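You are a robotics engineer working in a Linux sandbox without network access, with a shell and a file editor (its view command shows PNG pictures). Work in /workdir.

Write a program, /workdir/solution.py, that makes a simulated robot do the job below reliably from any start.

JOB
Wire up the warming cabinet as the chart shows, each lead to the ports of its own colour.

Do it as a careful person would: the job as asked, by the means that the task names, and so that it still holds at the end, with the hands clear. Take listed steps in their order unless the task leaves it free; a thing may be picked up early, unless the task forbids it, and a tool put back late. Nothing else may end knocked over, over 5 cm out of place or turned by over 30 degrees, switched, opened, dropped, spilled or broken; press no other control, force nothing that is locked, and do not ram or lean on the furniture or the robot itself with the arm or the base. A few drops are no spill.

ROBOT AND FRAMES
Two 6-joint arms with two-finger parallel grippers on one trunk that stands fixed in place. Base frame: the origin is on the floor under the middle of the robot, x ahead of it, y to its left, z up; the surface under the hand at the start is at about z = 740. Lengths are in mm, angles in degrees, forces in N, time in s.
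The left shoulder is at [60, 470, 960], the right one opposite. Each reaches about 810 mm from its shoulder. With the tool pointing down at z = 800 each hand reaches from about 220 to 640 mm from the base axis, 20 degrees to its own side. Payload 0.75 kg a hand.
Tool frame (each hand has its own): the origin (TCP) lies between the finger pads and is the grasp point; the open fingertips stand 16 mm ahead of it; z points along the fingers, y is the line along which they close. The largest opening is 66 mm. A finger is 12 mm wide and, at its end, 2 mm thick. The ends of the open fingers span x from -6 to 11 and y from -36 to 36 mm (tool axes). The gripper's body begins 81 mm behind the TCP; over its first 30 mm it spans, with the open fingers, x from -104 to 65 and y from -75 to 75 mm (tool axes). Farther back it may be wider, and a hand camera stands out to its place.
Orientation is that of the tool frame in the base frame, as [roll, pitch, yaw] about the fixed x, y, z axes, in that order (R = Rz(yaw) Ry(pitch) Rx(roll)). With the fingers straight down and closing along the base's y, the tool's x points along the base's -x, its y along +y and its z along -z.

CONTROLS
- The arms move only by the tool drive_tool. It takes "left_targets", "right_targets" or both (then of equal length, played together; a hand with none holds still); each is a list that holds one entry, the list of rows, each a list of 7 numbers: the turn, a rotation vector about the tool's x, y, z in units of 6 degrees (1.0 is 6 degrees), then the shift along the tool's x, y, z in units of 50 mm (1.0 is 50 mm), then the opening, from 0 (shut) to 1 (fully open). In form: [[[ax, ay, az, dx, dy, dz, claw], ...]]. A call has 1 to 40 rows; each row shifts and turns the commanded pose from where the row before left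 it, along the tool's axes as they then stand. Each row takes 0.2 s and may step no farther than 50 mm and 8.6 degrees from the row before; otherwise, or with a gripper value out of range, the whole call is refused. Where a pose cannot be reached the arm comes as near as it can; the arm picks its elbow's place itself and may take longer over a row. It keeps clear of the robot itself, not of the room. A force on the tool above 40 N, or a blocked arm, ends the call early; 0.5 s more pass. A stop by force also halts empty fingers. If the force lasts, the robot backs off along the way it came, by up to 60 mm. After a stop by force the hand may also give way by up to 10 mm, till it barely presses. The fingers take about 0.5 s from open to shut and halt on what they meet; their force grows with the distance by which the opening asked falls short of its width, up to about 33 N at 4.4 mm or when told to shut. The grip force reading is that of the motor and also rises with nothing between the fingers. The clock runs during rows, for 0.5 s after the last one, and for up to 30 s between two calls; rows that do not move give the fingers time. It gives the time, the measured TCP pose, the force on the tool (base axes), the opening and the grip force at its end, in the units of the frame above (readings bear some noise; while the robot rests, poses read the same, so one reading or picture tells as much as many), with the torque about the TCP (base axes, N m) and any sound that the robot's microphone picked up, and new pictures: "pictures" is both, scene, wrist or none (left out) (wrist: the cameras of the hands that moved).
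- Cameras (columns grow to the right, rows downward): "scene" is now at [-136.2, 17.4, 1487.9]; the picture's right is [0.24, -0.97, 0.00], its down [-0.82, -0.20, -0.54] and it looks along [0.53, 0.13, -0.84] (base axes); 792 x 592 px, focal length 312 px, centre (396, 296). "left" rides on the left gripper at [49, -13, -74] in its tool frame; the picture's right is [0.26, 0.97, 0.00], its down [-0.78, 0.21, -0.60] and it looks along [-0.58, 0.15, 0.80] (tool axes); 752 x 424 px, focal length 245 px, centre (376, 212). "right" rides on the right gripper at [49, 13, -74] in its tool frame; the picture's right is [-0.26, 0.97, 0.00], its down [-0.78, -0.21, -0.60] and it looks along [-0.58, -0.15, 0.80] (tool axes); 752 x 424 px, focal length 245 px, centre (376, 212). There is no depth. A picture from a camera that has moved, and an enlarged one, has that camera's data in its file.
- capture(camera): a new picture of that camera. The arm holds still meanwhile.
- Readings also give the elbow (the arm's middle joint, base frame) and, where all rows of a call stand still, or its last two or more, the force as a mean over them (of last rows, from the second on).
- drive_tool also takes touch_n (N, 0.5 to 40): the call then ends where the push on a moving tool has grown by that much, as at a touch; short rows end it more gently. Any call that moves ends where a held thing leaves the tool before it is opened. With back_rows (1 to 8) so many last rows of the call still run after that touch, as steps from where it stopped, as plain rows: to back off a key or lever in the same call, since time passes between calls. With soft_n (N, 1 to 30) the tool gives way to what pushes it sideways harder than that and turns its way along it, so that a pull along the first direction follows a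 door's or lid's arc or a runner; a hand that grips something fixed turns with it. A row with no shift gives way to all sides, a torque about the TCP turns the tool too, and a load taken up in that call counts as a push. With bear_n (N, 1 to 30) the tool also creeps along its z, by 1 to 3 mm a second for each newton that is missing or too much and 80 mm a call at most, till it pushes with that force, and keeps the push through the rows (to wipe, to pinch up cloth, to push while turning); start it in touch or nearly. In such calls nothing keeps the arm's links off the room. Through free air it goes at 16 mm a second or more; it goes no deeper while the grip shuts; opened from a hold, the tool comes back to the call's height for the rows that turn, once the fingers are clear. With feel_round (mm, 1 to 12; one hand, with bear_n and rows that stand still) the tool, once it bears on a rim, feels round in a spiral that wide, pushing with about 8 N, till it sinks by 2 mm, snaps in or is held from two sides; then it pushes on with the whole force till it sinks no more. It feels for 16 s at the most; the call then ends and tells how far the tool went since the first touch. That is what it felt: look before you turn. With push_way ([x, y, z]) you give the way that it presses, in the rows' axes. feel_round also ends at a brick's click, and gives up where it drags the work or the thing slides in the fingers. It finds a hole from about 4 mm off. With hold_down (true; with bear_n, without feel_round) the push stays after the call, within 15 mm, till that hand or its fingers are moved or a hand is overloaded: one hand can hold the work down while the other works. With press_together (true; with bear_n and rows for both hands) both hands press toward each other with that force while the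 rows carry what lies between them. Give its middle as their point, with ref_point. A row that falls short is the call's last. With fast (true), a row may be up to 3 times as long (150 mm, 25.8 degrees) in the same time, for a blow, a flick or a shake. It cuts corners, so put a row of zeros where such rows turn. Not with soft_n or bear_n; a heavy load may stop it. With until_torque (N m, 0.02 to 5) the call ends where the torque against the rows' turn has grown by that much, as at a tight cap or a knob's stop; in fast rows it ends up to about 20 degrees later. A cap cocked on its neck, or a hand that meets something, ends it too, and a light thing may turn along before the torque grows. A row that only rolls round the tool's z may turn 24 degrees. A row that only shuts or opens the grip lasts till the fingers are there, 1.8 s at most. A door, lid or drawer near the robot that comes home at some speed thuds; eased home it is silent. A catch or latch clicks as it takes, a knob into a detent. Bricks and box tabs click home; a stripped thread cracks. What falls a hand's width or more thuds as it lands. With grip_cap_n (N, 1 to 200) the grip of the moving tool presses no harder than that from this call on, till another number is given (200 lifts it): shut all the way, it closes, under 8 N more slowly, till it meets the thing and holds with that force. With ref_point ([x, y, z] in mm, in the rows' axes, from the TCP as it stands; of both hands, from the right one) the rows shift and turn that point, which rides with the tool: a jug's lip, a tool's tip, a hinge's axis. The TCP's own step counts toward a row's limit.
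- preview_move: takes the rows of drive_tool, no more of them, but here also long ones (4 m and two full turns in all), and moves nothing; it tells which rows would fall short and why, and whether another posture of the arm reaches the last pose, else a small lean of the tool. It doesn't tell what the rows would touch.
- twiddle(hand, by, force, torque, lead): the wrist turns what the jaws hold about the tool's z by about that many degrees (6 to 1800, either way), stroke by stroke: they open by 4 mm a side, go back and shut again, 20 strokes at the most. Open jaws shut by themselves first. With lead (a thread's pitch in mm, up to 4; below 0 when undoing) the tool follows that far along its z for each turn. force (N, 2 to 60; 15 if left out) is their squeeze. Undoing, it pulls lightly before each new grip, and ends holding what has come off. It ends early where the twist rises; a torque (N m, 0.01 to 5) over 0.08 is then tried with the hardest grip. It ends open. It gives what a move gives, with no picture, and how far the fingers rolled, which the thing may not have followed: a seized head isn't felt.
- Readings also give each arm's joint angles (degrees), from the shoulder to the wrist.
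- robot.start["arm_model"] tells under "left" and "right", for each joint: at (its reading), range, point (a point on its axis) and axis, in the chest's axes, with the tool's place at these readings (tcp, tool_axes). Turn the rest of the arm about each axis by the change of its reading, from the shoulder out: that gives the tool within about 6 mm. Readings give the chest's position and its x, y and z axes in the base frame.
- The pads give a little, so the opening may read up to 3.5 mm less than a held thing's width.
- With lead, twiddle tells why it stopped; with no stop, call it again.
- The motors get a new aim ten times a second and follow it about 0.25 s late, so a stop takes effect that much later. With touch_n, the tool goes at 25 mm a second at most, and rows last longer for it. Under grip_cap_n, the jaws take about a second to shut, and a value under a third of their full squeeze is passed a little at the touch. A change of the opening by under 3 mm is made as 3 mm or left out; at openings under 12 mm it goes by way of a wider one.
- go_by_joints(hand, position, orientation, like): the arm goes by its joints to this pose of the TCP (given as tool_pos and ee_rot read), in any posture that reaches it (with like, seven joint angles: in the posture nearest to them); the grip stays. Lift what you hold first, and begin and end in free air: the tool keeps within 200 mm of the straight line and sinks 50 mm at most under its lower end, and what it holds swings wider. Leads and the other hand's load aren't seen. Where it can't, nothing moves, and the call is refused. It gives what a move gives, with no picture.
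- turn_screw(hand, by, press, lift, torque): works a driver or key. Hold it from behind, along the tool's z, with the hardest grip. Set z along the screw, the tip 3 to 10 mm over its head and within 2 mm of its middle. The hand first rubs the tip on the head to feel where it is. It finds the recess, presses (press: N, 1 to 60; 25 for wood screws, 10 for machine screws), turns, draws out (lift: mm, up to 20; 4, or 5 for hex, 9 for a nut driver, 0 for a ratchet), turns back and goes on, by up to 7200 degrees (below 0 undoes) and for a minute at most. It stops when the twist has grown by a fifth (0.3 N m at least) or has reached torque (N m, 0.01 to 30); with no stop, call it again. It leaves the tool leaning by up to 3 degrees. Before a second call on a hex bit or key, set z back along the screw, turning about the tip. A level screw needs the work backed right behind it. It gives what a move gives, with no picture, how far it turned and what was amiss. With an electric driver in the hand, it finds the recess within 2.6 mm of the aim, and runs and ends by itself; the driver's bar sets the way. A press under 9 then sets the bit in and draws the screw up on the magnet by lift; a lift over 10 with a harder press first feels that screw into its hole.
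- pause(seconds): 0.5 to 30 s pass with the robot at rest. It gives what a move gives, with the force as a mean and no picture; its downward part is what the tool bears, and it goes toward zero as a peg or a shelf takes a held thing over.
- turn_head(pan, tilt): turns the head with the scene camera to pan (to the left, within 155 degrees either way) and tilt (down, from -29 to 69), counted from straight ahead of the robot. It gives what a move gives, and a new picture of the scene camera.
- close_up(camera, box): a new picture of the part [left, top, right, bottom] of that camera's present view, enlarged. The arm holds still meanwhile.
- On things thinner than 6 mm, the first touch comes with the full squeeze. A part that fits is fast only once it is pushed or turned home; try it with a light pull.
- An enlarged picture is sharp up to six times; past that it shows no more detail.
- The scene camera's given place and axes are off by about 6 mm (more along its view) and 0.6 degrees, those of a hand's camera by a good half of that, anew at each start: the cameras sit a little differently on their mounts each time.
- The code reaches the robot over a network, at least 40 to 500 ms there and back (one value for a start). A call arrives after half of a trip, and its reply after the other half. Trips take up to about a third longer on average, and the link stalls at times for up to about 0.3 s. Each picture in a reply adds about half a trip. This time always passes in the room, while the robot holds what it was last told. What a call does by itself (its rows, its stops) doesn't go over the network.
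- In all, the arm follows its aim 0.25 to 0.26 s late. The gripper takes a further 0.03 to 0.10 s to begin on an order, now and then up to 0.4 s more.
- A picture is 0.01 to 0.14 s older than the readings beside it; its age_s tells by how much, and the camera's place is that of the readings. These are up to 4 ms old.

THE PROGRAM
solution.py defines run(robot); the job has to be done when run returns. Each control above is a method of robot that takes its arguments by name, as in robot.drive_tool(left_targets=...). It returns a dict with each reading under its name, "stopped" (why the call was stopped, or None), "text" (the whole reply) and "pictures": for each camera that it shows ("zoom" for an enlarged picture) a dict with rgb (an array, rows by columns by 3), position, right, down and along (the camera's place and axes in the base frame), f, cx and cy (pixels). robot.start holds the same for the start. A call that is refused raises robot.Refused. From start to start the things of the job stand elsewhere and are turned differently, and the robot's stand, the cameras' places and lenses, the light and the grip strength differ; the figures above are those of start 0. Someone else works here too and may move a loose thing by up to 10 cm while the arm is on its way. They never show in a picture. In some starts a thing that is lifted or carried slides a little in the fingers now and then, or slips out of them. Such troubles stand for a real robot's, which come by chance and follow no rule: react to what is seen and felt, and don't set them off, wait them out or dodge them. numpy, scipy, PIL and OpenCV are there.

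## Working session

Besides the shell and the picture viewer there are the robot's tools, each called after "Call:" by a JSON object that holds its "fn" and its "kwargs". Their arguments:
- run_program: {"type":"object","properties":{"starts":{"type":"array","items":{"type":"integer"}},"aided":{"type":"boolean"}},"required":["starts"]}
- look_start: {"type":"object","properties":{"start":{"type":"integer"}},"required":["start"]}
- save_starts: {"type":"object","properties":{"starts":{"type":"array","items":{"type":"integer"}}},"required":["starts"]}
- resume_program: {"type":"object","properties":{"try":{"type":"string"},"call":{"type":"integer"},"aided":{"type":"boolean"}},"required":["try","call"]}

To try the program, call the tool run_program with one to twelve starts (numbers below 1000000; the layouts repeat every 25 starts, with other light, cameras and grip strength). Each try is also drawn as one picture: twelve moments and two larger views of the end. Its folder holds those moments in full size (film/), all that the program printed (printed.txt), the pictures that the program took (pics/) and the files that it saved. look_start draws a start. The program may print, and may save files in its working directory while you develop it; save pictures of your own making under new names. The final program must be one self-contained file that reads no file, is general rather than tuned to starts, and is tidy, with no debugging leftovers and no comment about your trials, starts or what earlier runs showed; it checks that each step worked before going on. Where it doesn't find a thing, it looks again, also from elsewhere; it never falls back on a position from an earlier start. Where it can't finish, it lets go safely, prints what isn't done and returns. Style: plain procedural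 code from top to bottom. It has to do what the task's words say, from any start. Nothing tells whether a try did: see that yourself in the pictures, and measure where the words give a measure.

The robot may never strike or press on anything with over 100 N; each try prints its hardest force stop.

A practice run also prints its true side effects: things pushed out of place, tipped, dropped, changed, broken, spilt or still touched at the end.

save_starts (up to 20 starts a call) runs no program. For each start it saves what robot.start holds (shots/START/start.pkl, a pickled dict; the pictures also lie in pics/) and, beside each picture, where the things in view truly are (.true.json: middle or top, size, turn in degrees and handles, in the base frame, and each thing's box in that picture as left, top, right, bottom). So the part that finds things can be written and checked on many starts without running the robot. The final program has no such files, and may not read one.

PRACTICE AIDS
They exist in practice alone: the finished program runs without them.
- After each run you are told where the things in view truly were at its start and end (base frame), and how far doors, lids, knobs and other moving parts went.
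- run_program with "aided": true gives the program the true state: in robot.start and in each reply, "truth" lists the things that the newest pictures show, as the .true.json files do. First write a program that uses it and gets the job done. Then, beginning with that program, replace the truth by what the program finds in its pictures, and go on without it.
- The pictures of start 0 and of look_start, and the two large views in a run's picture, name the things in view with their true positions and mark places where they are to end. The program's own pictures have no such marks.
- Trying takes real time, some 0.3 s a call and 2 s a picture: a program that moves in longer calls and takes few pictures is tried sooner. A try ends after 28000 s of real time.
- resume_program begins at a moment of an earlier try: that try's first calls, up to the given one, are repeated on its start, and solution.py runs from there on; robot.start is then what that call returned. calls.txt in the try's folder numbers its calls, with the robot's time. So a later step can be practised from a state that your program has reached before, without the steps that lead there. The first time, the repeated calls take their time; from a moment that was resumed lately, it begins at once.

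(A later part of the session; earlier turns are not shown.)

```bash
cd /workdir && python3 dev/final.py /workdir/solution.py && wc -l solution.py && grep -n "trace\|DEV\|blind\|open(" solution.py | head; python3 -m py_compile solution.py && echo ok; sed -n 1,120p solution.py
```

```text
undefined set()
unused attributes set()
1379 lines 
1378 solution.py
ok
"""Wire up the warming cabinet: push every plug into a port of its own colour.

The head camera finds the ports and the loose plugs. Each arm then calibrates
its camera on its own fingertips and its joints on the ports. Plug by plug, a
hand measures the plug, takes it, lines it up with its port, pushes it home
and checks that it is seated. Lengths are in mm, angles in degrees.
"""
import itertools
import math
from types import SimpleNamespace

import cv2
import numpy as np
from scipy.ndimage import gaussian_filter1d
from scipy.optimize import least_squares
from scipy.spatial.transform import Rotation

# The bench and the things on it.
BENCH_Z = 740.0
BOX_TOP = 852.0
CABINET_TOP = 878.0
LEADS_TOP = 785.0
NEAREST_FACE = 400.0  # a low hand stays before this x till the boxes' fronts are measured
PORT_HEIGHT = 40.0
RING_RADIUS = 13.1
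PLUG_RADIUS = 7.0
PLUG_HALF = 15.0
# Round parts, as pairs of place along the axis and radius.
BARREL = [(-15.0, 6.0), (-14.0, 7.0), (14.2, 7.0), (15.0, 6.2)]
BOOT = [(-25.0, 2.75), (-15.0, 4.1)]
RING = [(0.0, RING_RADIUS)]
HOLE_RADIUS = {"green": 2.15, "red": 3.2, "blue": 3.2, "orange": 3.2}
COLLAR_WIDTH = 0.72
PIN_LENGTH = {"green": 14.0, "red": 9.5, "blue": 9.5, "orange": 9.5}
PORT_COUNT = {"green": 1, "red": 2, "blue": 2, "orange": 2}
# Middle hue, hue tolerance and least saturation.
HUES = {"green": (135, 30, 0.36), "red": (353, 17, 0.45),
        "blue": (218, 18, 0.42), "orange": (24, 12, 0.58)}

# The robot.
JOINTS = [0, 1, 3, 4, 5, 6]
FULL_GAP = 66.0
NARROW_GAPS = [25.0, 20.0]
STIFFNESS = np.array([2.6, 4.0, 4.0, 3.0, 4.0, 3.0])  # N m a degree
# By how much an aim has to lie past a joint's goal as the joint turns up or down; refined with every move.
FIRST_LAG = {1: [0.1, -0.3, 0.15, 0.3, 0.3, 0.1], -1: [-0.2, -2.0, -0.6, -0.4, -0.5, -0.15]}
# The robot's own platform lies behind and under these.
PLATFORM_X = 166.0
PLATFORM_Z = 870.0
# The middle between the fingertips, in tool axes.
FINGERTIP = np.array([3.0, 0.0, 17.0])
# Corners of the hand with the fingers nearly shut, and with the open fingertips as well.
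HAND_CORNERS = np.array([[x, side * y, z] for side in (1, -1) for x, y, z in (
    (-2, 15, 17), (-15, 34, -18), (-30, 55, -53), (-30, 78, -70), (-55, 25, -90), (-72, 25, -90), (-88, 25, -90),
    (-104, 25, -90), (25, 78, -95), (65, 25, -111))], float)
HAND_POINTS = np.vstack([HAND_CORNERS, FINGERTIP + [0, 36, 0], FINGERTIP - [0, 36, 0]])
UP = np.array([0.0, 0.0, 1.0])

# Heights over a lying plug for the hand, and depths of the pin in the port.
HOVER_HEIGHT = 60.0
ARRIVE_HEIGHT = 65.0  # over the hovering hand
ENTRY_HEIGHT = 50.0
CARRY_HEIGHT = 56.0
CARRY_DEPTH = -30.0
LOOK_DEPTH = -15.0
IN_HOLE = 3.5
# How far to the left and up the pin is aimed from the hole as seen, one shift after another while it misses.
AIM_SHIFTS = [(0.0, 0.0), (0.0, 0.0), (0.0, 1.0), (0.0, -1.0), (1.0, 0.0), (-1.0, 0.0)]
# How far each step of a push reaches ahead, one length after another while the plug resists.
STRIDES = [2.5, 5.0, 9.0, 13.0, 17.0]
# The widest gap between barrel and port at which a plug counts as home, with and without a click heard.
SEATED_GAP = {True: 3.0, False: 1.5}
# A carrying hand that falls this far behind its aim is being held back.
SNAG = 9.0
# Ways to hold a plug for its port or for another place on the bench: how unwelcome each is, the hand's tilt,
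# the angle by which the closing fingers turn the plug, how far ahead of its middle they close,
# and the hand's roll round the plug at the end.
PORT_GRIPS = [SimpleNamespace(to_port=True, effort=abs(tilt - 30) / 6 + abs(skew) / 5 + abs(roll) / 15,
                              tilt=tilt, skew=skew, ahead=3.0, roll=roll)
              for tilt in (25, 30, 35, 40, 45) for skew in (0, 15, -15, 30, -30) for roll in (0, 15, -15, 30, -30)]
BENCH_GRIPS = [SimpleNamespace(to_port=False, effort=8 + abs(tilt - 20) / 10 + abs(skew) / 5 + abs(ahead) / 5,
                               tilt=tilt, skew=skew, ahead=ahead, roll=0)
               for tilt in (0, 10, 20, 30, 40, 50) for skew in (0, 20, -20, 40, -40) for ahead in (0.0, -10.0)]
SEATING_GRIP = SimpleNamespace(tilt=30, skew=0, ahead=3.0)
MOST_TRIES = 8  # for each port
MOST_ROUNDS = 4  # of plugging in and inspecting

# Where the head aims, and how far to its side a hand looks, when they search the bench.
HEAD_AIMS = [(0, 52), (12, 47), (-12, 47), (0, 57)]
SEARCH_LANES = [40.0, 160.0, 280.0, 400.0]
# The map of the bench: its far left corner, its size in pixels, mm a pixel.
MAP_CORNER = np.array([700.0, 620.0])
MAP_SIZE = (2480, 1020)
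MAP_STEP = 0.5


# ---------------------------------------------------------------- geometry

def unit(v):
    return v / np.linalg.norm(v)


def turn(vector):
    """Rotation matrix of a rotation vector in degrees."""
    return cv2.Rodrigues(np.radians(np.asarray(vector, float)))[0]


def turn_vector(matrix):
    return Rotation.from_matrix(matrix).as_rotvec(degrees=True)


def heading(yaw, pitch=0.0):
    yaw, pitch = math.radians(yaw), math.radians(pitch)
    return np.array([math.cos(yaw) * math.cos(pitch), math.sin(yaw) * math.cos(pitch), math.sin(pitch)])


def yaw_pitch(axis):
    return [math.degrees(math.atan2(axis[1], axis[0])),
            math.degrees(math.atan2(axis[2], math.hypot(axis[0], axis[1])))]
```

Call:
{"fn": "run_program", "kwargs": {"starts": [62,63,64,65,66,67,68,69,70,71,72,73]}}

```text
start 62: the program ran to its end; ended at 612 s after 380 calls; force stops 0; side effects: none; picture: runs/030_start62/film.png
truly, at the start (base frame, mm): red lead middle [285.0, 169.0, 743.0]; red plug middle [349.0, 275.0, 747.0], turned -71.0 degrees; red plug middle [400.0, 124.0, 747.0], turned -71.0 degrees; orange lead middle [284.0, -210.0, 742.0]; orange plug middle [333.0, 26.0, 747.0], turned -75.0 degrees; orange plug middle [443.0, -390.0, 747.0], turned -75.0 degrees; blue lead middle [315.0, -85.0, 743.0]; blue plug middle [450.0, 54.0, 747.0], turned -106.0 degrees; blue plug middle [360.0, -253.0, 747.0], turned -106.0 degrees; green lead middle [397.0, -154.0, 749.0]; green plug middle [446.0, -54.0, 747.0], turned -94.0 degrees
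truly, at the end (base frame, mm): red lead middle [387.0, 143.0, 759.0]; red plug middle [480.0, 220.0, 779.0], turned -90.0 degrees; red plug middle [480.0, 65.0, 780.0], turned -90.0 degrees; orange lead middle [341.0, -140.0, 755.0]; orange plug middle [480.0, 15.0, 780.0], turned -90.0 degrees; orange plug middle [479.0, -295.0, 780.0], turned -90.0 degrees; blue lead middle [390.0, -205.0, 757.0]; blue plug middle [480.0, -35.0, 780.0], turned -90.0 degrees; blue plug middle [478.0, -355.0, 779.0], turned -90.0 degrees; green lead middle [410.0, -171.0, 760.0]; green plug middle [482.0, -85.0, 780.0], turned -90.0 degrees
All plugs are home in the ports of their colour.

start 63: the program ran to its end; ended at 637 s after 412 calls; force stops 0; side effects: none; picture: runs/030_start63/film.png
truly, at the start (base frame, mm): red lead middle [296.0, 217.0, 743.0]; red plug middle [416.0, 251.0, 747.0], turned -114.0 degrees; red plug middle [350.0, 105.0, 747.0], turned -114.0 degrees; orange lead middle [248.0, -165.0, 741.0]; orange plug middle [371.0, 41.0, 747.0], turned -94.0 degrees; orange plug middle [338.0, -387.0, 747.0], turned -94.0 degrees; blue lead middle [321.0, -78.0, 743.0]; blue plug middle [438.0, 65.0, 747.0], turned -99.0 degrees; blue plug middle [387.0, -251.0, 747.0], turned -99.0 degrees; green lead middle [389.0, -140.0, 749.0]; green plug middle [420.0, -31.0, 747.0], turned -93.0 degrees
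truly, at the end (base frame, mm): red lead middle [386.0, 143.0, 760.0]; red plug middle [479.0, 220.0, 780.0], turned -90.0 degrees; red plug middle [480.0, 65.0, 780.0], turned -89.0 degrees; orange lead middle [364.0, -164.0, 754.0]; orange plug middle [478.0, 15.0, 779.0], turned -92.0 degrees; orange plug middle [479.0, -296.0, 780.0], turned -89.0 degrees; blue lead middle [388.0, -193.0, 757.0]; blue plug middle [479.0, -35.0, 780.0], turned -92.0 degrees; blue plug middle [479.0, -355.0, 780.0], turned -91.0 degrees; green lead middle [408.0, -170.0, 761.0]; green plug middle [481.0, -85.0, 780.0], turned -91.0 degrees
All plugs are home in the ports of their colour.

start 64: the program ran to its end; ended at 552 s after 402 calls; force stops 0; side effects: none; picture: runs/030_start64/film.png
truly, at the start (base frame, mm): red lead middle [283.0, 216.0, 743.0]; red plug middle [391.0, 278.0, 747.0], turned -100.0 degrees; red plug middle [363.0, 120.0, 747.0], turned -100.0 degrees; orange lead middle [302.0, -150.0, 742.0]; orange plug middle [399.0, 57.0, 747.0], turned -94.0 degrees; orange plug middle [411.0, -372.0, 747.0], turned -92.0 degrees; blue lead middle [305.0, -148.0, 745.0]; blue plug middle [401.0, 4.0, 747.0], turned -94.0 degrees; blue plug middle [399.0, -311.0, 747.0], turned -94.0 degrees; green lead middle [335.0, -169.0, 749.0]; green plug middle [367.0, -73.0, 747.0], turned -93.0 degrees; wiring chart middle [702.0, 147.0, 873.0], turned -87.0 degrees
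truly, at the end (base frame, mm): red lead middle [336.0, 142.0, 759.0]; red plug middle [428.0, 220.0, 780.0], turned -90.0 degrees; red plug middle [430.0, 65.0, 780.0], turned -89.0 degrees; orange lead middle [291.0, -137.0, 754.0]; orange plug middle [429.0, 15.0, 779.0], turned -91.0 degrees; orange plug middle [430.0, -295.0, 780.0], turned -90.0 degrees; blue lead middle [339.0, -195.0, 756.0]; blue plug middle [429.0, -35.0, 780.0], turned -90.0 degrees; blue plug middle [429.0, -355.0, 779.0], turned -90.0 degrees; green lead middle [359.0, -171.0, 760.0]; green plug middle [431.0, -85.0, 780.0], turned -90.0 degrees
All plugs are home in the ports of their colour.

start 65: the program ran to its end; ended at 435 s after 369 calls; force stops 0; side effects: none; picture: runs/030_start65/film.png
truly, at the start (base frame, mm): red lead middle [372.0, 331.0, 743.0]; red plug middle [425.0, 443.0, 747.0], turned -66.0 degrees; red plug middle [492.0, 297.0, 747.0], turned -65.0 degrees; orange lead middle [348.0, -11.0, 742.0]; orange plug middle [470.0, 196.0, 747.0], turned -94.0 degrees; orange plug middle [439.0, -233.0, 747.0], turned -94.0 degrees; blue lead middle [353.0, -41.0, 743.0]; blue plug middle [441.0, 121.0, 747.0], turned -88.0 degrees; blue plug middle [451.0, -199.0, 747.0], turned -88.0 degrees; green lead middle [441.0, -24.0, 749.0]; green plug middle [487.0, 64.0, 747.0], turned -94.0 degrees
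truly, at the end (base frame, mm): red lead middle [436.0, 292.0, 760.0]; red plug middle [529.0, 370.0, 780.0], turned -89.0 degrees; red plug middle [529.0, 215.0, 780.0], turned -90.0 degrees; orange lead middle [391.0, 9.0, 754.0]; orange plug middle [530.0, 165.0, 780.0], turned -90.0 degrees; orange plug middle [529.0, -145.0, 780.0], turned -91.0 degrees; blue lead middle [438.0, -45.0, 757.0]; blue plug middle [529.0, 115.0, 780.0], turned -90.0 degrees; blue plug middle [528.0, -205.0, 780.0], turned -90.0 degrees; green lead middle [459.0, -21.0, 760.0]; green plug middle [532.0, 65.0, 780.0], turned -90.0 degrees
All plugs are home in the ports of their colour.

start 66: the program ran to its end; ended at 596 s after 401 calls; force stops 0; side effects: none; picture: runs/030_start66/film.png
truly, at the start (base frame, mm): red lead middle [369.0, 355.0, 743.0]; red plug middle [459.0, 441.0, 747.0], turned -86.0 degrees; red plug middle [469.0, 281.0, 747.0], turned -86.0 degrees; orange lead middle [292.0, -10.0, 743.0]; orange plug middle [374.0, 214.0, 747.0], turned -86.0 degrees; orange plug middle [414.0, -213.0, 747.0], turned -84.0 degrees; blue lead middle [269.0, 7.0, 743.0]; blue plug middle [393.0, 143.0, 747.0], turned -98.0 degrees; blue plug middle [335.0, -171.0, 747.0], turned -109.0 degrees; green lead middle [392.0, -32.0, 749.0]; green plug middle [436.0, 61.0, 747.0], turned -86.0 degrees; wiring chart middle [768.0, 244.0, 873.0], turned -101.0 degrees
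truly, at the end (base frame, mm): red lead middle [386.0, 292.0, 759.0]; red plug middle [479.0, 370.0, 779.0], turned -90.0 degrees; red plug middle [479.0, 215.0, 780.0], turned -89.0 degrees; orange lead middle [367.0, -27.0, 755.0]; orange plug middle [479.0, 165.0, 780.0], turned -90.0 degrees; orange plug middle [479.0, -145.0, 780.0], turned -89.0 degrees; blue lead middle [387.0, -43.0, 759.0]; blue plug middle [480.0, 115.0, 780.0], turned -90.0 degrees; blue plug middle [480.0, -205.0, 780.0], turned -90.0 degrees; green lead middle [409.0, -22.0, 760.0]; green plug middle [482.0, 64.0, 780.0], turned -89.0 degrees
All plugs are home in the ports of their colour.

start 67: the program ran to its end; ended at 640 s after 407 calls; force stops 0; side effects: none; picture: runs/030_start67/film.png
truly, at the start (base frame, mm): red lead middle [229.0, 167.0, 743.0]; red plug middle [332.0, 236.0, 747.0], turned -96.0 degrees; red plug middle [315.0, 77.0, 747.0], turned -96.0 degrees; orange lead middle [240.0, -198.0, 743.0]; orange plug middle [343.0, 23.0, 747.0], turned -84.0 degrees; orange plug middle [359.0, -406.0, 747.0], turned -90.0 degrees; blue lead middle [264.0, -175.0, 743.0]; blue plug middle [395.0, -43.0, 747.0], turned -105.0 degrees; blue plug middle [311.0, -352.0, 747.0], turned -105.0 degrees; green lead middle [332.0, -214.0, 749.0]; green plug middle [356.0, -110.0, 747.0], turned -89.0 degrees; wiring chart middle [708.0, 57.0, 873.0], turned -91.0 degrees
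truly, at the end (base frame, mm): red lead middle [336.0, 91.0, 760.0]; red plug middle [430.0, 170.0, 780.0], turned -90.0 degrees; red plug middle [430.0, 15.0, 780.0], turned -89.0 degrees; orange lead middle [293.0, -192.0, 754.0]; orange plug middle [430.0, -35.0, 780.0], turned -91.0 degrees; orange plug middle [429.0, -345.0, 779.0], turned -90.0 degrees; blue lead middle [339.0, -244.0, 758.0]; blue plug middle [429.0, -85.0, 780.0], turned -90.0 degrees; blue plug middle [429.0, -404.0, 781.0], turned -92.0 degrees; green lead middle [359.0, -222.0, 760.0]; green plug middle [431.0, -135.0, 780.0], turned -91.0 degrees
All plugs are home in the ports of their colour.

start 68: the program ran to its end; ended at 602 s after 379 calls; force stops 0; side effects: none; picture: runs/030_start68/film.png
truly, at the start (base frame, mm): red lead middle [274.0, 282.0, 743.0]; red plug middle [368.0, 364.0, 747.0], turned -89.0 degrees; red plug middle [371.0, 204.0, 747.0], turned -89.0 degrees; orange lead middle [285.0, -115.0, 742.0]; orange plug middle [388.0, 88.0, 747.0], turned -102.0 degrees; orange plug middle [360.0, -339.0, 747.0], turned -93.0 degrees; blue lead middle [271.0, -99.0, 744.0]; blue plug middle [384.0, 46.0, 747.0], turned -98.0 degrees; blue plug middle [344.0, -270.0, 747.0], turned -98.0 degrees; green lead middle [346.0, -95.0, 749.0]; green plug middle [391.0, 8.0, 747.0], turned -96.0 degrees
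truly, at the end (base frame, mm): red lead middle [336.0, 192.0, 759.0]; red plug middle [429.0, 270.0, 779.0], turned -91.0 degrees; red plug middle [430.0, 115.0, 779.0], turned -90.0 degrees; orange lead middle [290.0, -91.0, 754.0]; orange plug middle [429.0, 65.0, 780.0], turned -90.0 degrees; orange plug middle [429.0, -245.0, 780.0], turned -90.0 degrees; blue lead middle [339.0, -145.0, 757.0]; blue plug middle [430.0, 15.0, 780.0], turned -90.0 degrees; blue plug middle [428.0, -305.0, 780.0], turned -90.0 degrees; green lead middle [359.0, -121.0, 760.0]; green plug middle [431.0, -35.0, 780.0], turned -90.0 degrees
All plugs are home in the ports of their colour.

start 69: the program ran to its end; ended at 520 s after 402 calls; force stops 0; side effects: none; picture: runs/030_start69/film.png
truly, at the start (base frame, mm): red lead middle [242.0, 116.0, 743.0]; red plug middle [303.0, 224.0, 747.0], turned -69.0 degrees; red plug middle [359.0, 74.0, 747.0], turned -69.0 degrees; orange lead middle [260.0, -234.0, 742.0]; orange plug middle [370.0, -20.0, 747.0], turned -91.0 degrees; orange plug middle [364.0, -450.0, 747.0], turned -91.0 degrees; blue lead middle [259.0, -237.0, 745.0]; blue plug middle [317.0, -59.0, 747.0], turned -76.0 degrees; blue plug middle [384.0, -372.0, 747.0], turned -78.0 degrees; green lead middle [347.0, -207.0, 749.0]; green plug middle [394.0, -97.0, 747.0], turned -83.0 degrees; wiring chart middle [679.0, 131.0, 873.0], turned -99.0 degrees
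truly, at the end (base frame, mm): red lead middle [336.0, 92.0, 762.0]; red plug middle [430.0, 170.0, 780.0], turned -90.0 degrees; red plug middle [430.0, 14.0, 781.0], turned -89.0 degrees; orange lead middle [291.0, -190.0, 754.0]; orange plug middle [429.0, -35.0, 780.0], turned -91.0 degrees; orange plug middle [429.0, -345.0, 780.0], turned -90.0 degrees; blue lead middle [339.0, -246.0, 757.0]; blue plug middle [429.0, -85.0, 780.0], turned -90.0 degrees; blue plug middle [429.0, -406.0, 780.0], turned -88.0 degrees; green lead middle [359.0, -221.0, 760.0]; green plug middle [432.0, -135.0, 780.0], turned -90.0 degrees
All plugs are home in the ports of their colour.

start 70: the program ran to its end; ended at 532 s after 394 calls; force stops 2, the hardest at 40 N; side effects: none; picture: runs/030_start70/film.png
truly, at the start (base frame, mm): red lead middle [376.0, 265.0, 743.0]; red plug middle [481.0, 332.0, 747.0], turned -98.0 degrees; red plug middle [459.0, 173.0, 747.0], turned -98.0 degrees; orange lead middle [336.0, -68.0, 742.0]; orange plug middle [461.0, 132.0, 747.0], turned -99.0 degrees; orange plug middle [421.0, -293.0, 747.0], turned -96.0 degrees; blue lead middle [293.0, -56.0, 744.0]; blue plug middle [427.0, 68.0, 747.0], turned -107.0 degrees; blue plug middle [339.0, -236.0, 747.0], turned -106.0 degrees; green lead middle [391.0, -182.0, 749.0]; green plug middle [434.0, -93.0, 747.0], turned -91.0 degrees
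truly, at the end (base frame, mm): red lead middle [386.0, 140.0, 761.0]; red plug middle [479.0, 220.0, 780.0], turned -89.0 degrees; red plug middle [480.0, 65.0, 780.0], turned -90.0 degrees; orange lead middle [341.0, -136.0, 752.0]; orange plug middle [480.0, 15.0, 779.0], turned -90.0 degrees; orange plug middle [479.0, -295.0, 779.0], turned -90.0 degrees; blue lead middle [389.0, -195.0, 758.0]; blue plug middle [479.0, -35.0, 779.0], turned -90.0 degrees; blue plug middle [480.0, -355.0, 780.0], turned -91.0 degrees; green lead middle [409.0, -170.0, 760.0]; green plug middle [482.0, -85.0, 780.0], turned -90.0 degrees
All plugs are home in the ports of their colour.

start 71: the program ran to its end; ended at 839 s after 573 calls; force stops 14, the hardest at 40 N; side effects: none; picture: runs/030_start71/film.png
truly, at the start (base frame, mm): red lead middle [340.0, 299.0, 743.0]; red plug middle [449.0, 357.0, 747.0], turned -102.0 degrees; red plug middle [416.0, 201.0, 747.0], turned -102.0 degrees; orange lead middle [243.0, -99.0, 739.0]; orange plug middle [375.0, 101.0, 747.0], turned -97.0 degrees; orange plug middle [322.0, -324.0, 747.0], turned -97.0 degrees; blue lead middle [324.0, -25.0, 743.0]; blue plug middle [443.0, 117.0, 747.0], turned -100.0 degrees; blue plug middle [387.0, -199.0, 747.0], turned -100.0 degrees; green lead middle [392.0, -93.0, 749.0]; green plug middle [430.0, 13.0, 747.0], turned -95.0 degrees
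truly, at the end (base frame, mm): red lead middle [386.0, 193.0, 760.0]; red plug middle [479.0, 270.0, 779.0], turned -89.0 degrees; red plug middle [479.0, 115.0, 780.0], turned -89.0 degrees; orange lead middle [366.0, -113.0, 753.0]; orange plug middle [479.0, 65.0, 779.0], turned -91.0 degrees; orange plug middle [480.0, -245.0, 780.0], turned -89.0 degrees; blue lead middle [387.0, -143.0, 756.0]; blue plug middle [479.0, 15.0, 779.0], turned -90.0 degrees; blue plug middle [479.0, -305.0, 779.0], turned -91.0 degrees; green lead middle [409.0, -120.0, 759.0]; green plug middle [482.0, -35.0, 780.0], turned -90.0 degrees
All plugs are home in the ports of their colour.

start 72: the program ran to its end; ended at 529 s after 409 calls; force stops 0; side effects: none; picture: runs/030_start72/film.png
truly, at the start (base frame, mm): red lead middle [286.0, 258.0, 743.0]; red plug middle [392.0, 324.0, 747.0], turned -98.0 degrees; red plug middle [368.0, 165.0, 747.0], turned -98.0 degrees; orange lead middle [290.0, -159.0, 742.0]; orange plug middle [367.0, 69.0, 747.0], turned -82.0 degrees; orange plug middle [425.0, -357.0, 747.0], turned -82.0 degrees; blue lead middle [326.0, -99.0, 743.0]; blue plug middle [435.0, 51.0, 747.0], turned -96.0 degrees; blue plug middle [401.0, -267.0, 747.0], turned -96.0 degrees; green lead middle [383.0, -103.0, 749.0]; green plug middle [407.0, -1.0, 747.0], turned -96.0 degrees
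truly, at the end (base frame, mm): red lead middle [386.0, 192.0, 759.0]; red plug middle [479.0, 270.0, 779.0], turned -90.0 degrees; red plug middle [480.0, 115.0, 780.0], turned -90.0 degrees; orange lead middle [341.0, -94.0, 754.0]; orange plug middle [480.0, 65.0, 780.0], turned -89.0 degrees; orange plug middle [479.0, -245.0, 780.0], turned -90.0 degrees; blue lead middle [389.0, -145.0, 756.0]; blue plug middle [480.0, 15.0, 779.0], turned -91.0 degrees; blue plug middle [480.0, -305.0, 780.0], turned -90.0 degrees; green lead middle [409.0, -121.0, 760.0]; green plug middle [482.0, -35.0, 780.0], turned -90.0 degrees
All plugs are home in the ports of their colour.

start 73: the program ran to its end; ended at 559 s after 414 calls; force stops 0; side effects: none; picture: runs/030_start73/film.png
truly, at the start (base frame, mm): red lead middle [278.0, 151.0, 743.0]; red plug middle [354.0, 250.0, 747.0], turned -78.0 degrees; red plug middle [388.0, 94.0, 747.0], turned -78.0 degrees; orange lead middle [257.0, -257.0, 742.0]; orange plug middle [314.0, -24.0, 747.0], turned -77.0 degrees; orange plug middle [409.0, -443.0, 747.0], turned -77.0 degrees; blue lead middle [305.0, -205.0, 743.0]; blue plug middle [394.0, -43.0, 747.0], turned -89.0 degrees; blue plug middle [401.0, -363.0, 747.0], turned -89.0 degrees; green lead middle [343.0, -212.0, 749.0]; green plug middle [389.0, -116.0, 747.0], turned -93.0 degrees; wiring chart middle [707.0, 73.0, 873.0], turned -104.0 degrees
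truly, at the end (base frame, mm): red lead middle [336.0, 91.0, 759.0]; red plug middle [429.0, 169.0, 779.0], turned -89.0 degrees; red plug middle [429.0, 15.0, 780.0], turned -90.0 degrees; orange lead middle [291.0, -187.0, 754.0]; orange plug middle [430.0, -35.0, 780.0], turned -90.0 degrees; orange plug middle [429.0, -345.0, 780.0], turned -90.0 degrees; blue lead middle [339.0, -246.0, 757.0]; blue plug middle [430.0, -85.0, 780.0], turned -90.0 degrees; blue plug middle [428.0, -405.0, 780.0], turned -90.0 degrees; green lead middle [358.0, -220.0, 760.0]; green plug middle [431.0, -135.0, 780.0], turned -90.0 degrees
All plugs are home in the ports of their colour.
```

View /workdir/runs/030_start71/film.png

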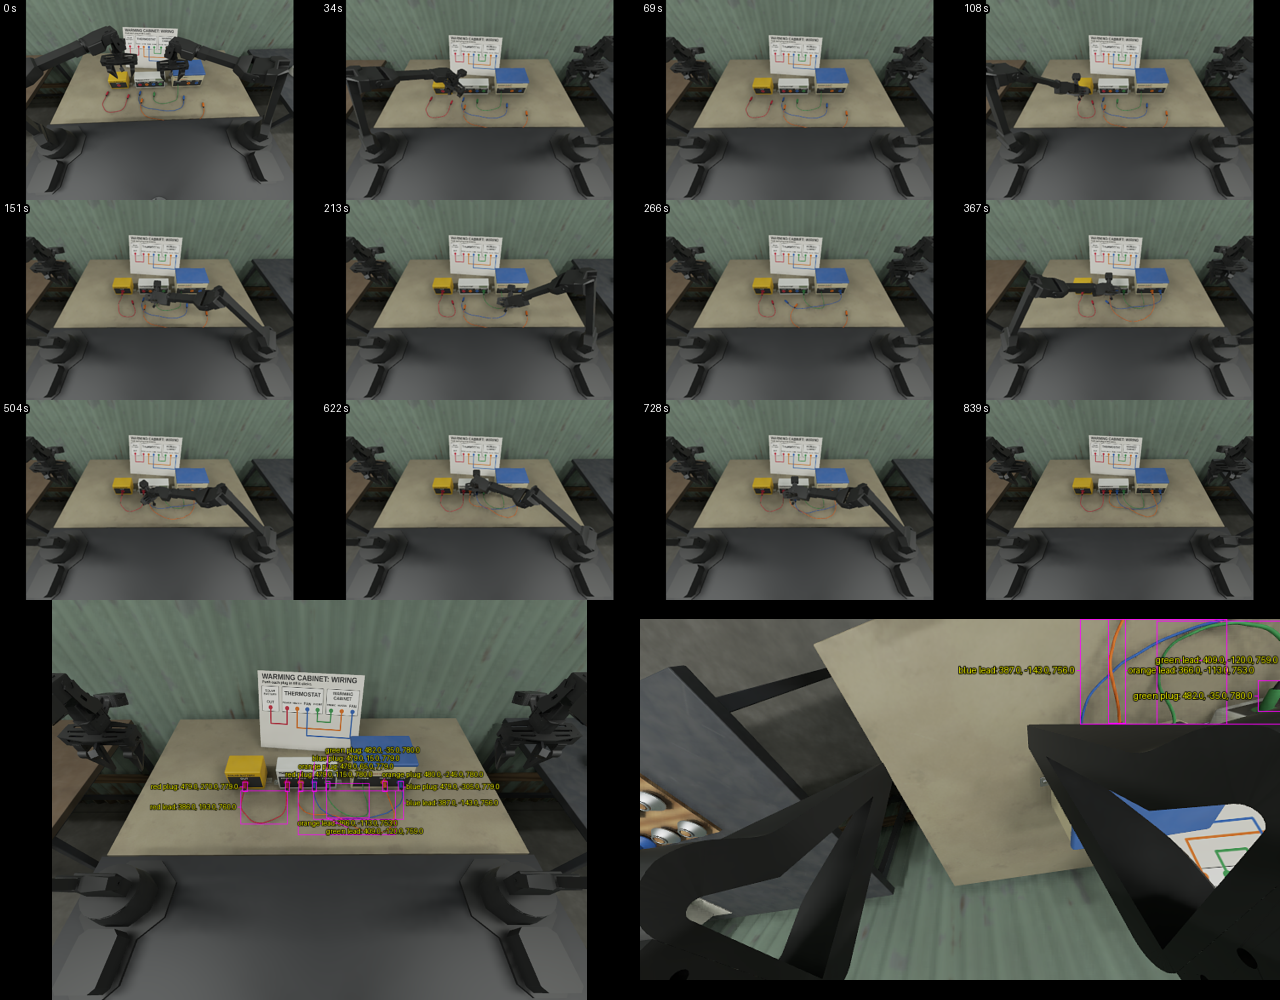

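```bash
cd /workdir && cat runs/030_start71/printed.txt; ls runs/030_start71; grep -n -i "stop\|force" runs/030_start71/calls.txt | cut -c1-260 | head -50; echo; grep -n -i "stop\|force" runs/030_start70/calls.txt | cut -c1-260 | head; head -5 runs/030_start71/calls.txt | cut -c1-300
```

```text
All plugs are home in the ports of their colour.
calls.txt
film
film.png
pics
printed.txt
solution.py

1 1.1 s drive_tool
2 2.6 s go_by_joints
3 2.9 s close_up
4 4.8 s go_by_joints
5 6.0 s drive_tool
```

```bash
cd /workdir && ls runs/030_start71/pics | grep png | tr '\n' ' ' | fold -w 200; echo; awk '{printf "%s:%s:%s ", $1,$2,substr($4,1,3)}' runs/030_start71/calls.txt | fold -w 200 | tail -28
```

```text
000_left.png 000_right.png 000_scene.png 003_zoom.png 008_zoom.png 010_scene.png 011_zoom.png 012_zoom.png 013_zoom.png 016_zoom.png 020_zoom.png 024_zoom.png 028_zoom.png 031_zoom.png 035_zoom.png 04
1_zoom.png 045_zoom.png 048_zoom.png 052_zoom.png 056_zoom.png 059_zoom.png 063_zoom.png 064_zoom.png 065_zoom.png 070_zoom.png 080_zoom.png 091_zoom.png 119_zoom.png 120_zoom.png 122_zoom.png 127_zoo
m.png 137_zoom.png 145_zoom.png 168_zoom.png 169_zoom.png 170_zoom.png 175_zoom.png 184_zoom.png 196_zoom.png 220_zoom.png 221_zoom.png 222_zoom.png 226_zoom.png 235_zoom.png 247_zoom.png 267_zoom.png
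 268_zoom.png 269_zoom.png 273_zoom.png 282_zoom.png 290_zoom.png 313_zoom.png 314_zoom.png 315_zoom.png 319_zoom.png 332_zoom.png 333_zoom.png 334_zoom.png 339_zoom.png 347_zoom.png 356_zoom.png 377_
zoom.png 378_zoom.png 379_zoom.png 385_zoom.png 397_zoom.png 405_zoom.png 439_zoom.png 461_zoom.png 486_zoom.png 513_zoom.png 530_zoom.png 557_zoom.png 558_zoom.png 559_zoom.png 563_zoom.png 571_zoom.
png 578_zoom.png 601_zoom.png 602_zoom.png 603_zoom.png 607_zoom.png 610_zoom.png 613_zoom.png 616_zoom.png 620_zoom.png 623_zoom.png 626_zoom.png 
6:265.6:go_ 187:265.9:clo 188:266.3:clo 189:266.7:clo 190:268.4:dri 191:270.5:go_ 192:272.6:dri 193:272.9:clo 194:275.7:dri 195:277.5:dri 196:279.0:dri 197:280.4:dri 198:282.0:dri 199:283.5:dri 200:28
5.1:dri 201:285.3:clo 202:287.7:dri 203:289.2:dri 204:290.8:dri 205:292.6:dri 206:294.4:dri 207:296.2:dri 208:298.0:dri 209:299.4:dri 210:300.8:dri 211:302.2:dri 212:302.4:clo 213:305.1:dri 214:306.7:
dri 215:308.3:dri 216:309.7:dri 217:311.0:dri 218:312.4:dri 219:313.8:dri 220:315.2:dri 221:316.6:dri 222:317.9:dri 223:319.4:dri 224:320.9:dri 225:322.6:dri 226:323.9:dri 227:326.5:dri 228:328.2:dri 
229:330.2:go_ 230:330.5:clo 231:330.9:clo 232:331.3:clo 233:333.0:dri 234:335.1:go_ 235:337.1:dri 236:337.3:clo 237:340.1:dri 238:341.9:dri 239:343.6:dri 240:345.0:dri 241:346.6:dri 242:348.4:dri 243:
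350.0:dri 244:350.3:clo 245:352.5:dri 246:354.1:dri 247:355.8:dri 248:357.3:dri 249:358.7:dri 250:360.1:dri 251:361.4:dri 252:361.7:clo 253:364.1:dri 254:365.6:dri 255:367.1:dri 256:368.8:dri 257:370.
8:dri 258:372.3:dri 259:373.9:dri 260:375.3:dri 261:376.7:dri 262:378.0:dri 263:379.4:dri 264:380.8:dri 265:382.2:dri 266:383.6:dri 267:385.2:dri 268:386.8:dri 269:388.9:dri 270:391.5:dri 271:393.4:dr
i 272:395.6:go_ 273:395.8:clo 274:396.3:clo 275:396.7:clo 276:399.1:dri 277:401.4:go_ 278:403.4:dri 279:403.8:clo 280:406.7:dri 281:408.5:dri 282:410.1:dri 283:411.2:dri 284:412.4:dri 285:413.6:dri 28
6:415.2:dri 287:416.4:dri 288:418.9:dri 289:420.9:dri 290:423.4:go_ 291:423.6:clo 292:424.0:clo 293:424.4:clo 294:426.1:dri 295:428.3:go_ 296:430.4:dri 297:430.6:clo 298:433.3:dri 299:435.3:dri 300:43
6.9:dri 301:438.3:dri 302:439.9:dri 303:441.5:dri 304:443.1:dri 305:443.4:clo 306:445.6:dri 307:447.2:dri 308:449.0:dri 309:450.7:dri 310:452.1:dri 311:453.5:dri 312:454.9:dri 313:455.1:clo 314:457.7:
dri 315:459.1:dri 316:460.5:dri 317:461.9:dri 318:463.3:dri 319:464.7:dri 320:466.1:dri 321:467.5:dri 322:468.8:dri 323:470.2:dri 324:471.6:dri 325:472.9:dri 326:474.4:dri 327:475.9:dri 328:477.5:dri 
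329:479.3:dri 330:482.1:dri 331:483.8:dri 332:485.9:go_ 333:486.1:clo 334:486.5:clo 335:487.0:clo 336:489.6:dri 337:490.8:go_ 338:493.3:go_ 339:494.4:go_ 340:496.4:dri 341:496.8:clo 342:499.6:dri 343:
501.0:dri 344:502.1:dri 345:503.9:dri 346:505.4:dri 347:506.8:dri 348:508.1:dri 349:509.7:dri 350:511.5:dri 351:513.2:dri 352:513.5:clo 353:515.7:dri 354:517.3:dri 355:518.9:dri 356:520.5:dri 357:521.
8:dri 358:523.2:dri 359:524.5:dri 360:524.8:clo 361:527.4:dri 362:529.0:dri 363:530.4:dri 364:531.7:dri 365:533.1:dri 366:534.5:dri 367:535.9:dri 368:537.2:dri 369:538.6:dri 370:540.0:dri 371:541.7:dr
i 372:542.7:go_ 373:544.2:dri 374:545.6:dri 375:547.0:dri 376:548.3:dri 377:549.5:dri 378:550.5:go_ 379:552.1:dri 380:553.5:dri 381:554.5:go_ 382:556.1:dri 383:557.4:dri 384:558.5:go_ 385:560.0:dri 38
6:561.3:dri 387:562.2:go_ 388:563.9:dri 389:565.5:dri 390:566.4:go_ 391:567.9:dri 392:568.1:clo 393:570.5:dri 394:572.1:dri 395:573.4:dri 396:574.8:dri 397:576.2:dri 398:577.6:dri 399:578.9:dri 400:58
0.3:dri 401:581.6:dri 402:583.0:dri 403:584.4:dri 404:585.3:go_ 405:586.9:dri 406:588.5:dri 407:590.0:dri 408:591.6:dri 409:593.3:dri 410:594.7:dri 411:595.7:go_ 412:597.1:dri 413:597.4:clo 414:600.0:
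dri 415:601.6:dri 416:603.0:dri 417:604.3:dri 418:605.7:dri 419:607.1:dri 420:608.5:dri 421:609.9:dri 422:611.3:dri 423:612.7:dri 424:614.2:dri 425:615.2:go_ 426:616.7:dri 427:618.1:dri 428:619.6:dri 
429:620.6:go_ 430:622.1:dri 431:623.7:dri 432:625.2:dri 433:626.8:dri 434:628.2:dri 435:629.2:go_ 436:630.5:dri 437:630.8:clo 438:633.4:dri 439:634.8:dri 440:636.2:dri 441:638.0:dri 442:639.5:dri 443:
641.1:dri 444:642.4:dri 445:643.8:dri 446:645.2:dri 447:646.7:dri 448:648.1:dri 449:649.8:dri 450:650.9:go_ 451:652.4:dri 452:653.8:dri 453:655.1:dri 454:656.6:dri 455:657.6:go_ 456:659.2:dri 457:660.
7:dri 458:662.3:dri 459:663.9:dri 460:665.4:dri 461:666.4:go_ 462:667.7:dri 463:668.0:clo 464:670.6:dri 465:672.3:dri 466:674.0:dri 467:675.3:dri 468:676.7:dri 469:678.1:dri 470:679.5:dri 471:680.8:dr
i 472:682.2:dri 473:684.3:dri 474:686.4:dri 475:687.9:dri 476:689.3:dri 477:690.6:dri 478:691.8:dri 479:692.1:clo 480:695.0:dri 481:697.2:dri 482:698.7:dri 483:700.4:dri 484:703.6:dri 485:705.6:dri 48
6:707.0:dri 487:708.6:dri 488:711.3:dri 489:713.1:dri 490:714.5:dri 491:716.1:dri 492:718.7:dri 493:720.1:dri 494:721.6:dri 495:723.2:dri 496:724.6:dri 497:726.2:dri 498:728.3:dri 499:730.7:dri 500:73
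2.3:dri 501:733.7:dri 502:736.0:dri 503:738.1:dri 504:740.4:go_ 505:740.6:clo 506:741.0:clo 507:741.5:clo 508:743.5:dri 509:745.7:go_ 510:747.7:dri 511:748.0:clo 512:750.8:dri 513:752.5:dri 514:754.1:
dri 515:755.5:dri 516:757.1:dri 517:758.9:dri 518:760.5:dri 519:760.9:clo 520:762.9:dri 521:764.5:dri 522:766.0:dri 523:767.3:dri 524:768.7:dri 525:769.0:clo 526:771.6:dri 527:773.0:dri 528:774.6:dri 
529:776.3:dri 530:777.9:dri 531:779.3:dri 532:780.7:dri 533:782.0:dri 534:783.4:dri 535:784.8:dri 536:786.2:dri 537:787.6:dri 538:789.1:dri 539:790.5:dri 540:791.9:dri 541:793.2:dri 542:794.8:dri 543:
796.4:dri 544:797.8:dri 545:800.6:dri 546:802.4:dri 547:804.8:go_ 548:805.1:clo 549:805.6:clo 550:806.0:clo 551:808.1:go_ 552:809.5:dri 553:809.8:clo 554:812.1:go_ 555:813.3:dri 556:813.5:clo 557:815.
6:go_ 558:816.8:dri 559:817.1:clo 560:819.3:go_ 561:820.5:dri 562:820.8:clo 563:824.0:go_ 564:826.3:go_ 565:828.1:dri 566:828.4:clo 567:831.3:go_ 568:832.5:dri 569:832.8:clo 570:834.7:go_ 571:835.9:dr
i 572:836.2:clo 573:838.6:go_ 
```

```bash
cd /workdir && grep -n "^def " solution.py | tr '\n' ' ' | fold -w 200; cat dev/b.sh; cat dev/final.py
```

```text
99:def unit(v): 103:def turn(vector): 108:def turn_vector(matrix): 112:def heading(yaw, pitch=0.0): 117:def yaw_pitch(axis): 122:def angle_between(a, b): 126:def axis_frame(axis): 132:def hand_axes(ya
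w, tilt): 137:def span(reach, step): 141:def robust_fit(residuals, guess, scales): 150:def make_arm(start, name): 173:def chain(arm, q): 186:def tool_pose(arm, q=None): 191:def solve_chain(arm, positi
on, axes, q): 203:def joints_for(arm, position, axes, near): 211:def postures_for(arm, position, axes): 223:def nearest_posture(arm, position, axes): 229:def take_readings(arm, reply): 238:def refine_
joints(arm, q, position, axes): 247:def room_around(arm, q): 254:def room_along(arm, way): 258:def slack_aim(arm): 263:def aim_joints(robot, arm, aim): 277:def swing(robot, arm, q): 282:def go_to_post
ure(robot, arm, q): 293:def drive(robot, arm, aims, rest=1): 313:def set_gap(robot, arm, gap): 318:def relax(robot, arm): 323:def line_of_joints(arm, q, position, axes, step): 336:def stroke(robot, ar
m, position, axes, step=10.0, learn=0.4): 351:def misses_by(arm, position, axes, point): 357:def settle(robot, arm, position, axes, point, tolerance): 365:def park(robot, arm): 379:def as_view(picture
): 386:def project(view, points): 391:def ray(view, pixel): 395:def at_height(view, direction, z): 399:def enlarge(robot, name, camera, point, times): 406:def hand_view(robot, arm, point, times): 416:
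def place_view(arm, view, q): 423:def as_hsv(rgb): 427:def colour_masks(hsv): 433:def disc(diameter): 437:def contours_of(mask, least_area, kind=cv2.RETR_EXTERNAL): 442:def edge_points(view, contours)
: 462:def round_body(centre, axis, profile): 469:def finger_body(gap, side, length): 476:def outline(view, body): 481:def outside_by(view, body, pixels): 489:def off_outlines(view, parts, centre, axis
, pixels): 495:def clear_of_fingers(arm, view, pixels): 502:def fit_round_body(view, pixels, parts, centre, axis, firmness, scales=(6, 2, 0.6)): 519:def find_edges(view): 531:def outline_points(view, 
body): 539:def match_parts(view, edges, parts, centre, axis, spans, firmness): 561:def share_of_colour(view, colour, centre, axis): 568:def thick_blobs(masks, colour, scale, areas): 583:def blobs_near
(view, colour, point, areas, reach): 599:def head_views(robot, head): 603:def map_bench(views): 614:def from_map(pixel): 618:def map_values(picture, points): 623:def lying_plug(colour, centre, contour
, light, coloured): 637:def survey(views): 659:def fit_camera(arm, view): 682:def calibrate_camera(robot, arm): 696:def from_head(arm, ports, point): 702:def port_pose(arm, ports, index): 709:def sigh
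t_ports(arm, view, ports, reach): 730:def fit_joint_offsets(arm, ports): 755:def look_at(robot, arm, point, yaw, tilt, distance, spin=0.0): 762:def calibrate_joints(robot, arm, ports): 777:def measure
_port(robot, arm, ports, index): 789:def turned_in_grip(plug, grip): 795:def grasp_pose(plug, grip): 803:def stand_off(position, axes, height): 808:def hover_pose(plug, grip): 814:def in_tool(colour, 
centre, axis, position, axes): 821:def holding_pose(held, target, depth, rise=0.0): 829:def seated_plugs(arm, ports): 835:def way_up(held, position, axes, obstacles): 843:def way_to_port(held, target)
: 848:def way_to_bench(held, target): 852:def clear_of_boxes(arm, ports, poses): 862:def clear_of_plugs(obstacles, position, axes): 869:def strain(arm, q, poses): 885:def as_seen_by(arm, ports, plug):
 889:def overhang(ports, index, place): 899:def free_place(ports, plug, index): 912:def extra_effort(arm, grip, tries): 918:def plan_job(arms, ports, plug, index, grips): 943:def pair_up(ports, plugs)
: 957:def awkwardness(ports, plugs, plug, index): 967:def next_move(ports, plugs): 979:def measure_lying_plug(robot, arm, plug): 999:def holds_plug(arm): 1003:def grasp(robot, arm, plug, grip): 1018:d
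ef look_at_held(robot, arm, held, target=None): 1041:def tilt_of(held): 1046:def fit_to_plug_in(held): 1052:def carry(robot, arm, position, axes): 1068:def let_go(robot, arm): 1075:def put_down(robot,
 arm, plug_height): 1088:def take_plug(robot, plan, plug, gap): 1110:def tip_in_port(arm, held, target): 1116:def line_up(robot, arm, held, target): 1128:def push_in(robot, arm, held, target, stride):
 1156:def push_home(robot, arm, held, target): 1166:def draw_back(robot, arm, held, target): 1173:def plug_in(robot, arm, held, target): 1189:def measure_seat(robot, arm, colour, target, clicked): 121
6:def set_right(robot, arm, plug, target): 1245:def survey_by_hand(robot, arm, point): 1252:def all_found(ports): 1256:def find_ports(robot, arms): 1272:def on_bench(ports, plugs): 1277:def search_wit
h_hands(robot, arms, ports): 1292:def find_loose_plugs(robot, head, arms, ports): 1304:def move_plug(robot, arms, ports, plug, index, grips): 1331:def inspect_ports(robot, arms, ports): 1353:def run(r
obot): cd /workdir; cat src/[a-z]_*.py dev/trace.py > solution.py
import glob, re, ast, sys
text = ''.join(open(f).read() for f in sorted(glob.glob('/workdir/src/[a-z]_*.py')))
lines = [l for l in text.split('\n') if not re.match(r'\s*trace\(', l) and '# DEV' not in l]
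text = '\n'.join(lines).rstrip('\n') + '\n'
tree = ast.parse(text)
open(sys.argv[1], 'w').write(text)
for i, l in enumerate(text.split('\n'), 1):
    if len(l) > 120: print('long', i, len(l), l.strip()[:90])
    if l != l.rstrip(): print('trailing', i)
    if 'trace' in l or 'robot.n' in l: print('left', i, l)
loads = {n.id for n in ast.walk(tree) if isinstance(n, ast.Name) and isinstance(n.ctx, ast.Load)}
for n in tree.body:
    names = [n.name] if isinstance(n, ast.FunctionDef) else [t.id for t in n.targets] if isinstance(n, ast.Assign) else \
        [a.asname or a.name for a in n.names] if isinstance(n, (ast.Import, ast.ImportFrom)) else []
    for name in names:
        if name not in loads and name != 'run': print('unused', name)
    if isinstance(n, ast.FunctionDef):
        ld = {m.id for m in ast.walk(n) if isinstance(m, ast.Name) and isinstance(m.ctx, ast.Load)}
        st = {m.id for m in ast.walk(n) if isinstance(m, ast.Name) and isinstance(m.ctx, ast.Store)} | {a.arg for a in n.args.args}
        for name in st - ld - {'_'}: print('unused local', n.name, name)
import builtins
defined = {n.id for n in ast.walk(tree) if isinstance(n, ast.Name) and isinstance(n.ctx, ast.Store)} | {n.name for n in ast.walk(tree) if isinstance(n, ast.FunctionDef)} | {n.arg for n in ast.walk(tree) if isinstance(n, ast.arg)} | {a.asname or a.name for n in tree.body if isinstance(n, (ast.Import, ast.ImportFrom)) for a in n.names} | set(dir(builtins))
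print('undefined', loads - defined)
attr_ld = {n.attr for n in ast.walk(tree) if isinstance(n, ast.Attribute) and isinstance(n.ctx, ast.Load)}
attr_st = {n.attr for n in ast.walk(tree) if isinstance(n, ast.Attribute) and isinstance(n.ctx, ast.Store)} | {k.arg for n in ast.walk(tree) if isinstance(n, ast.Call) and getattr(n.func, 'id', '') == 'SimpleNamespace' for k in n.keywords}
print('unused attributes', attr_st - attr_ld)
print(len(text.split('\n')), 'lines', 'triple blank' if '\n\n\n\n' in text else '')
```

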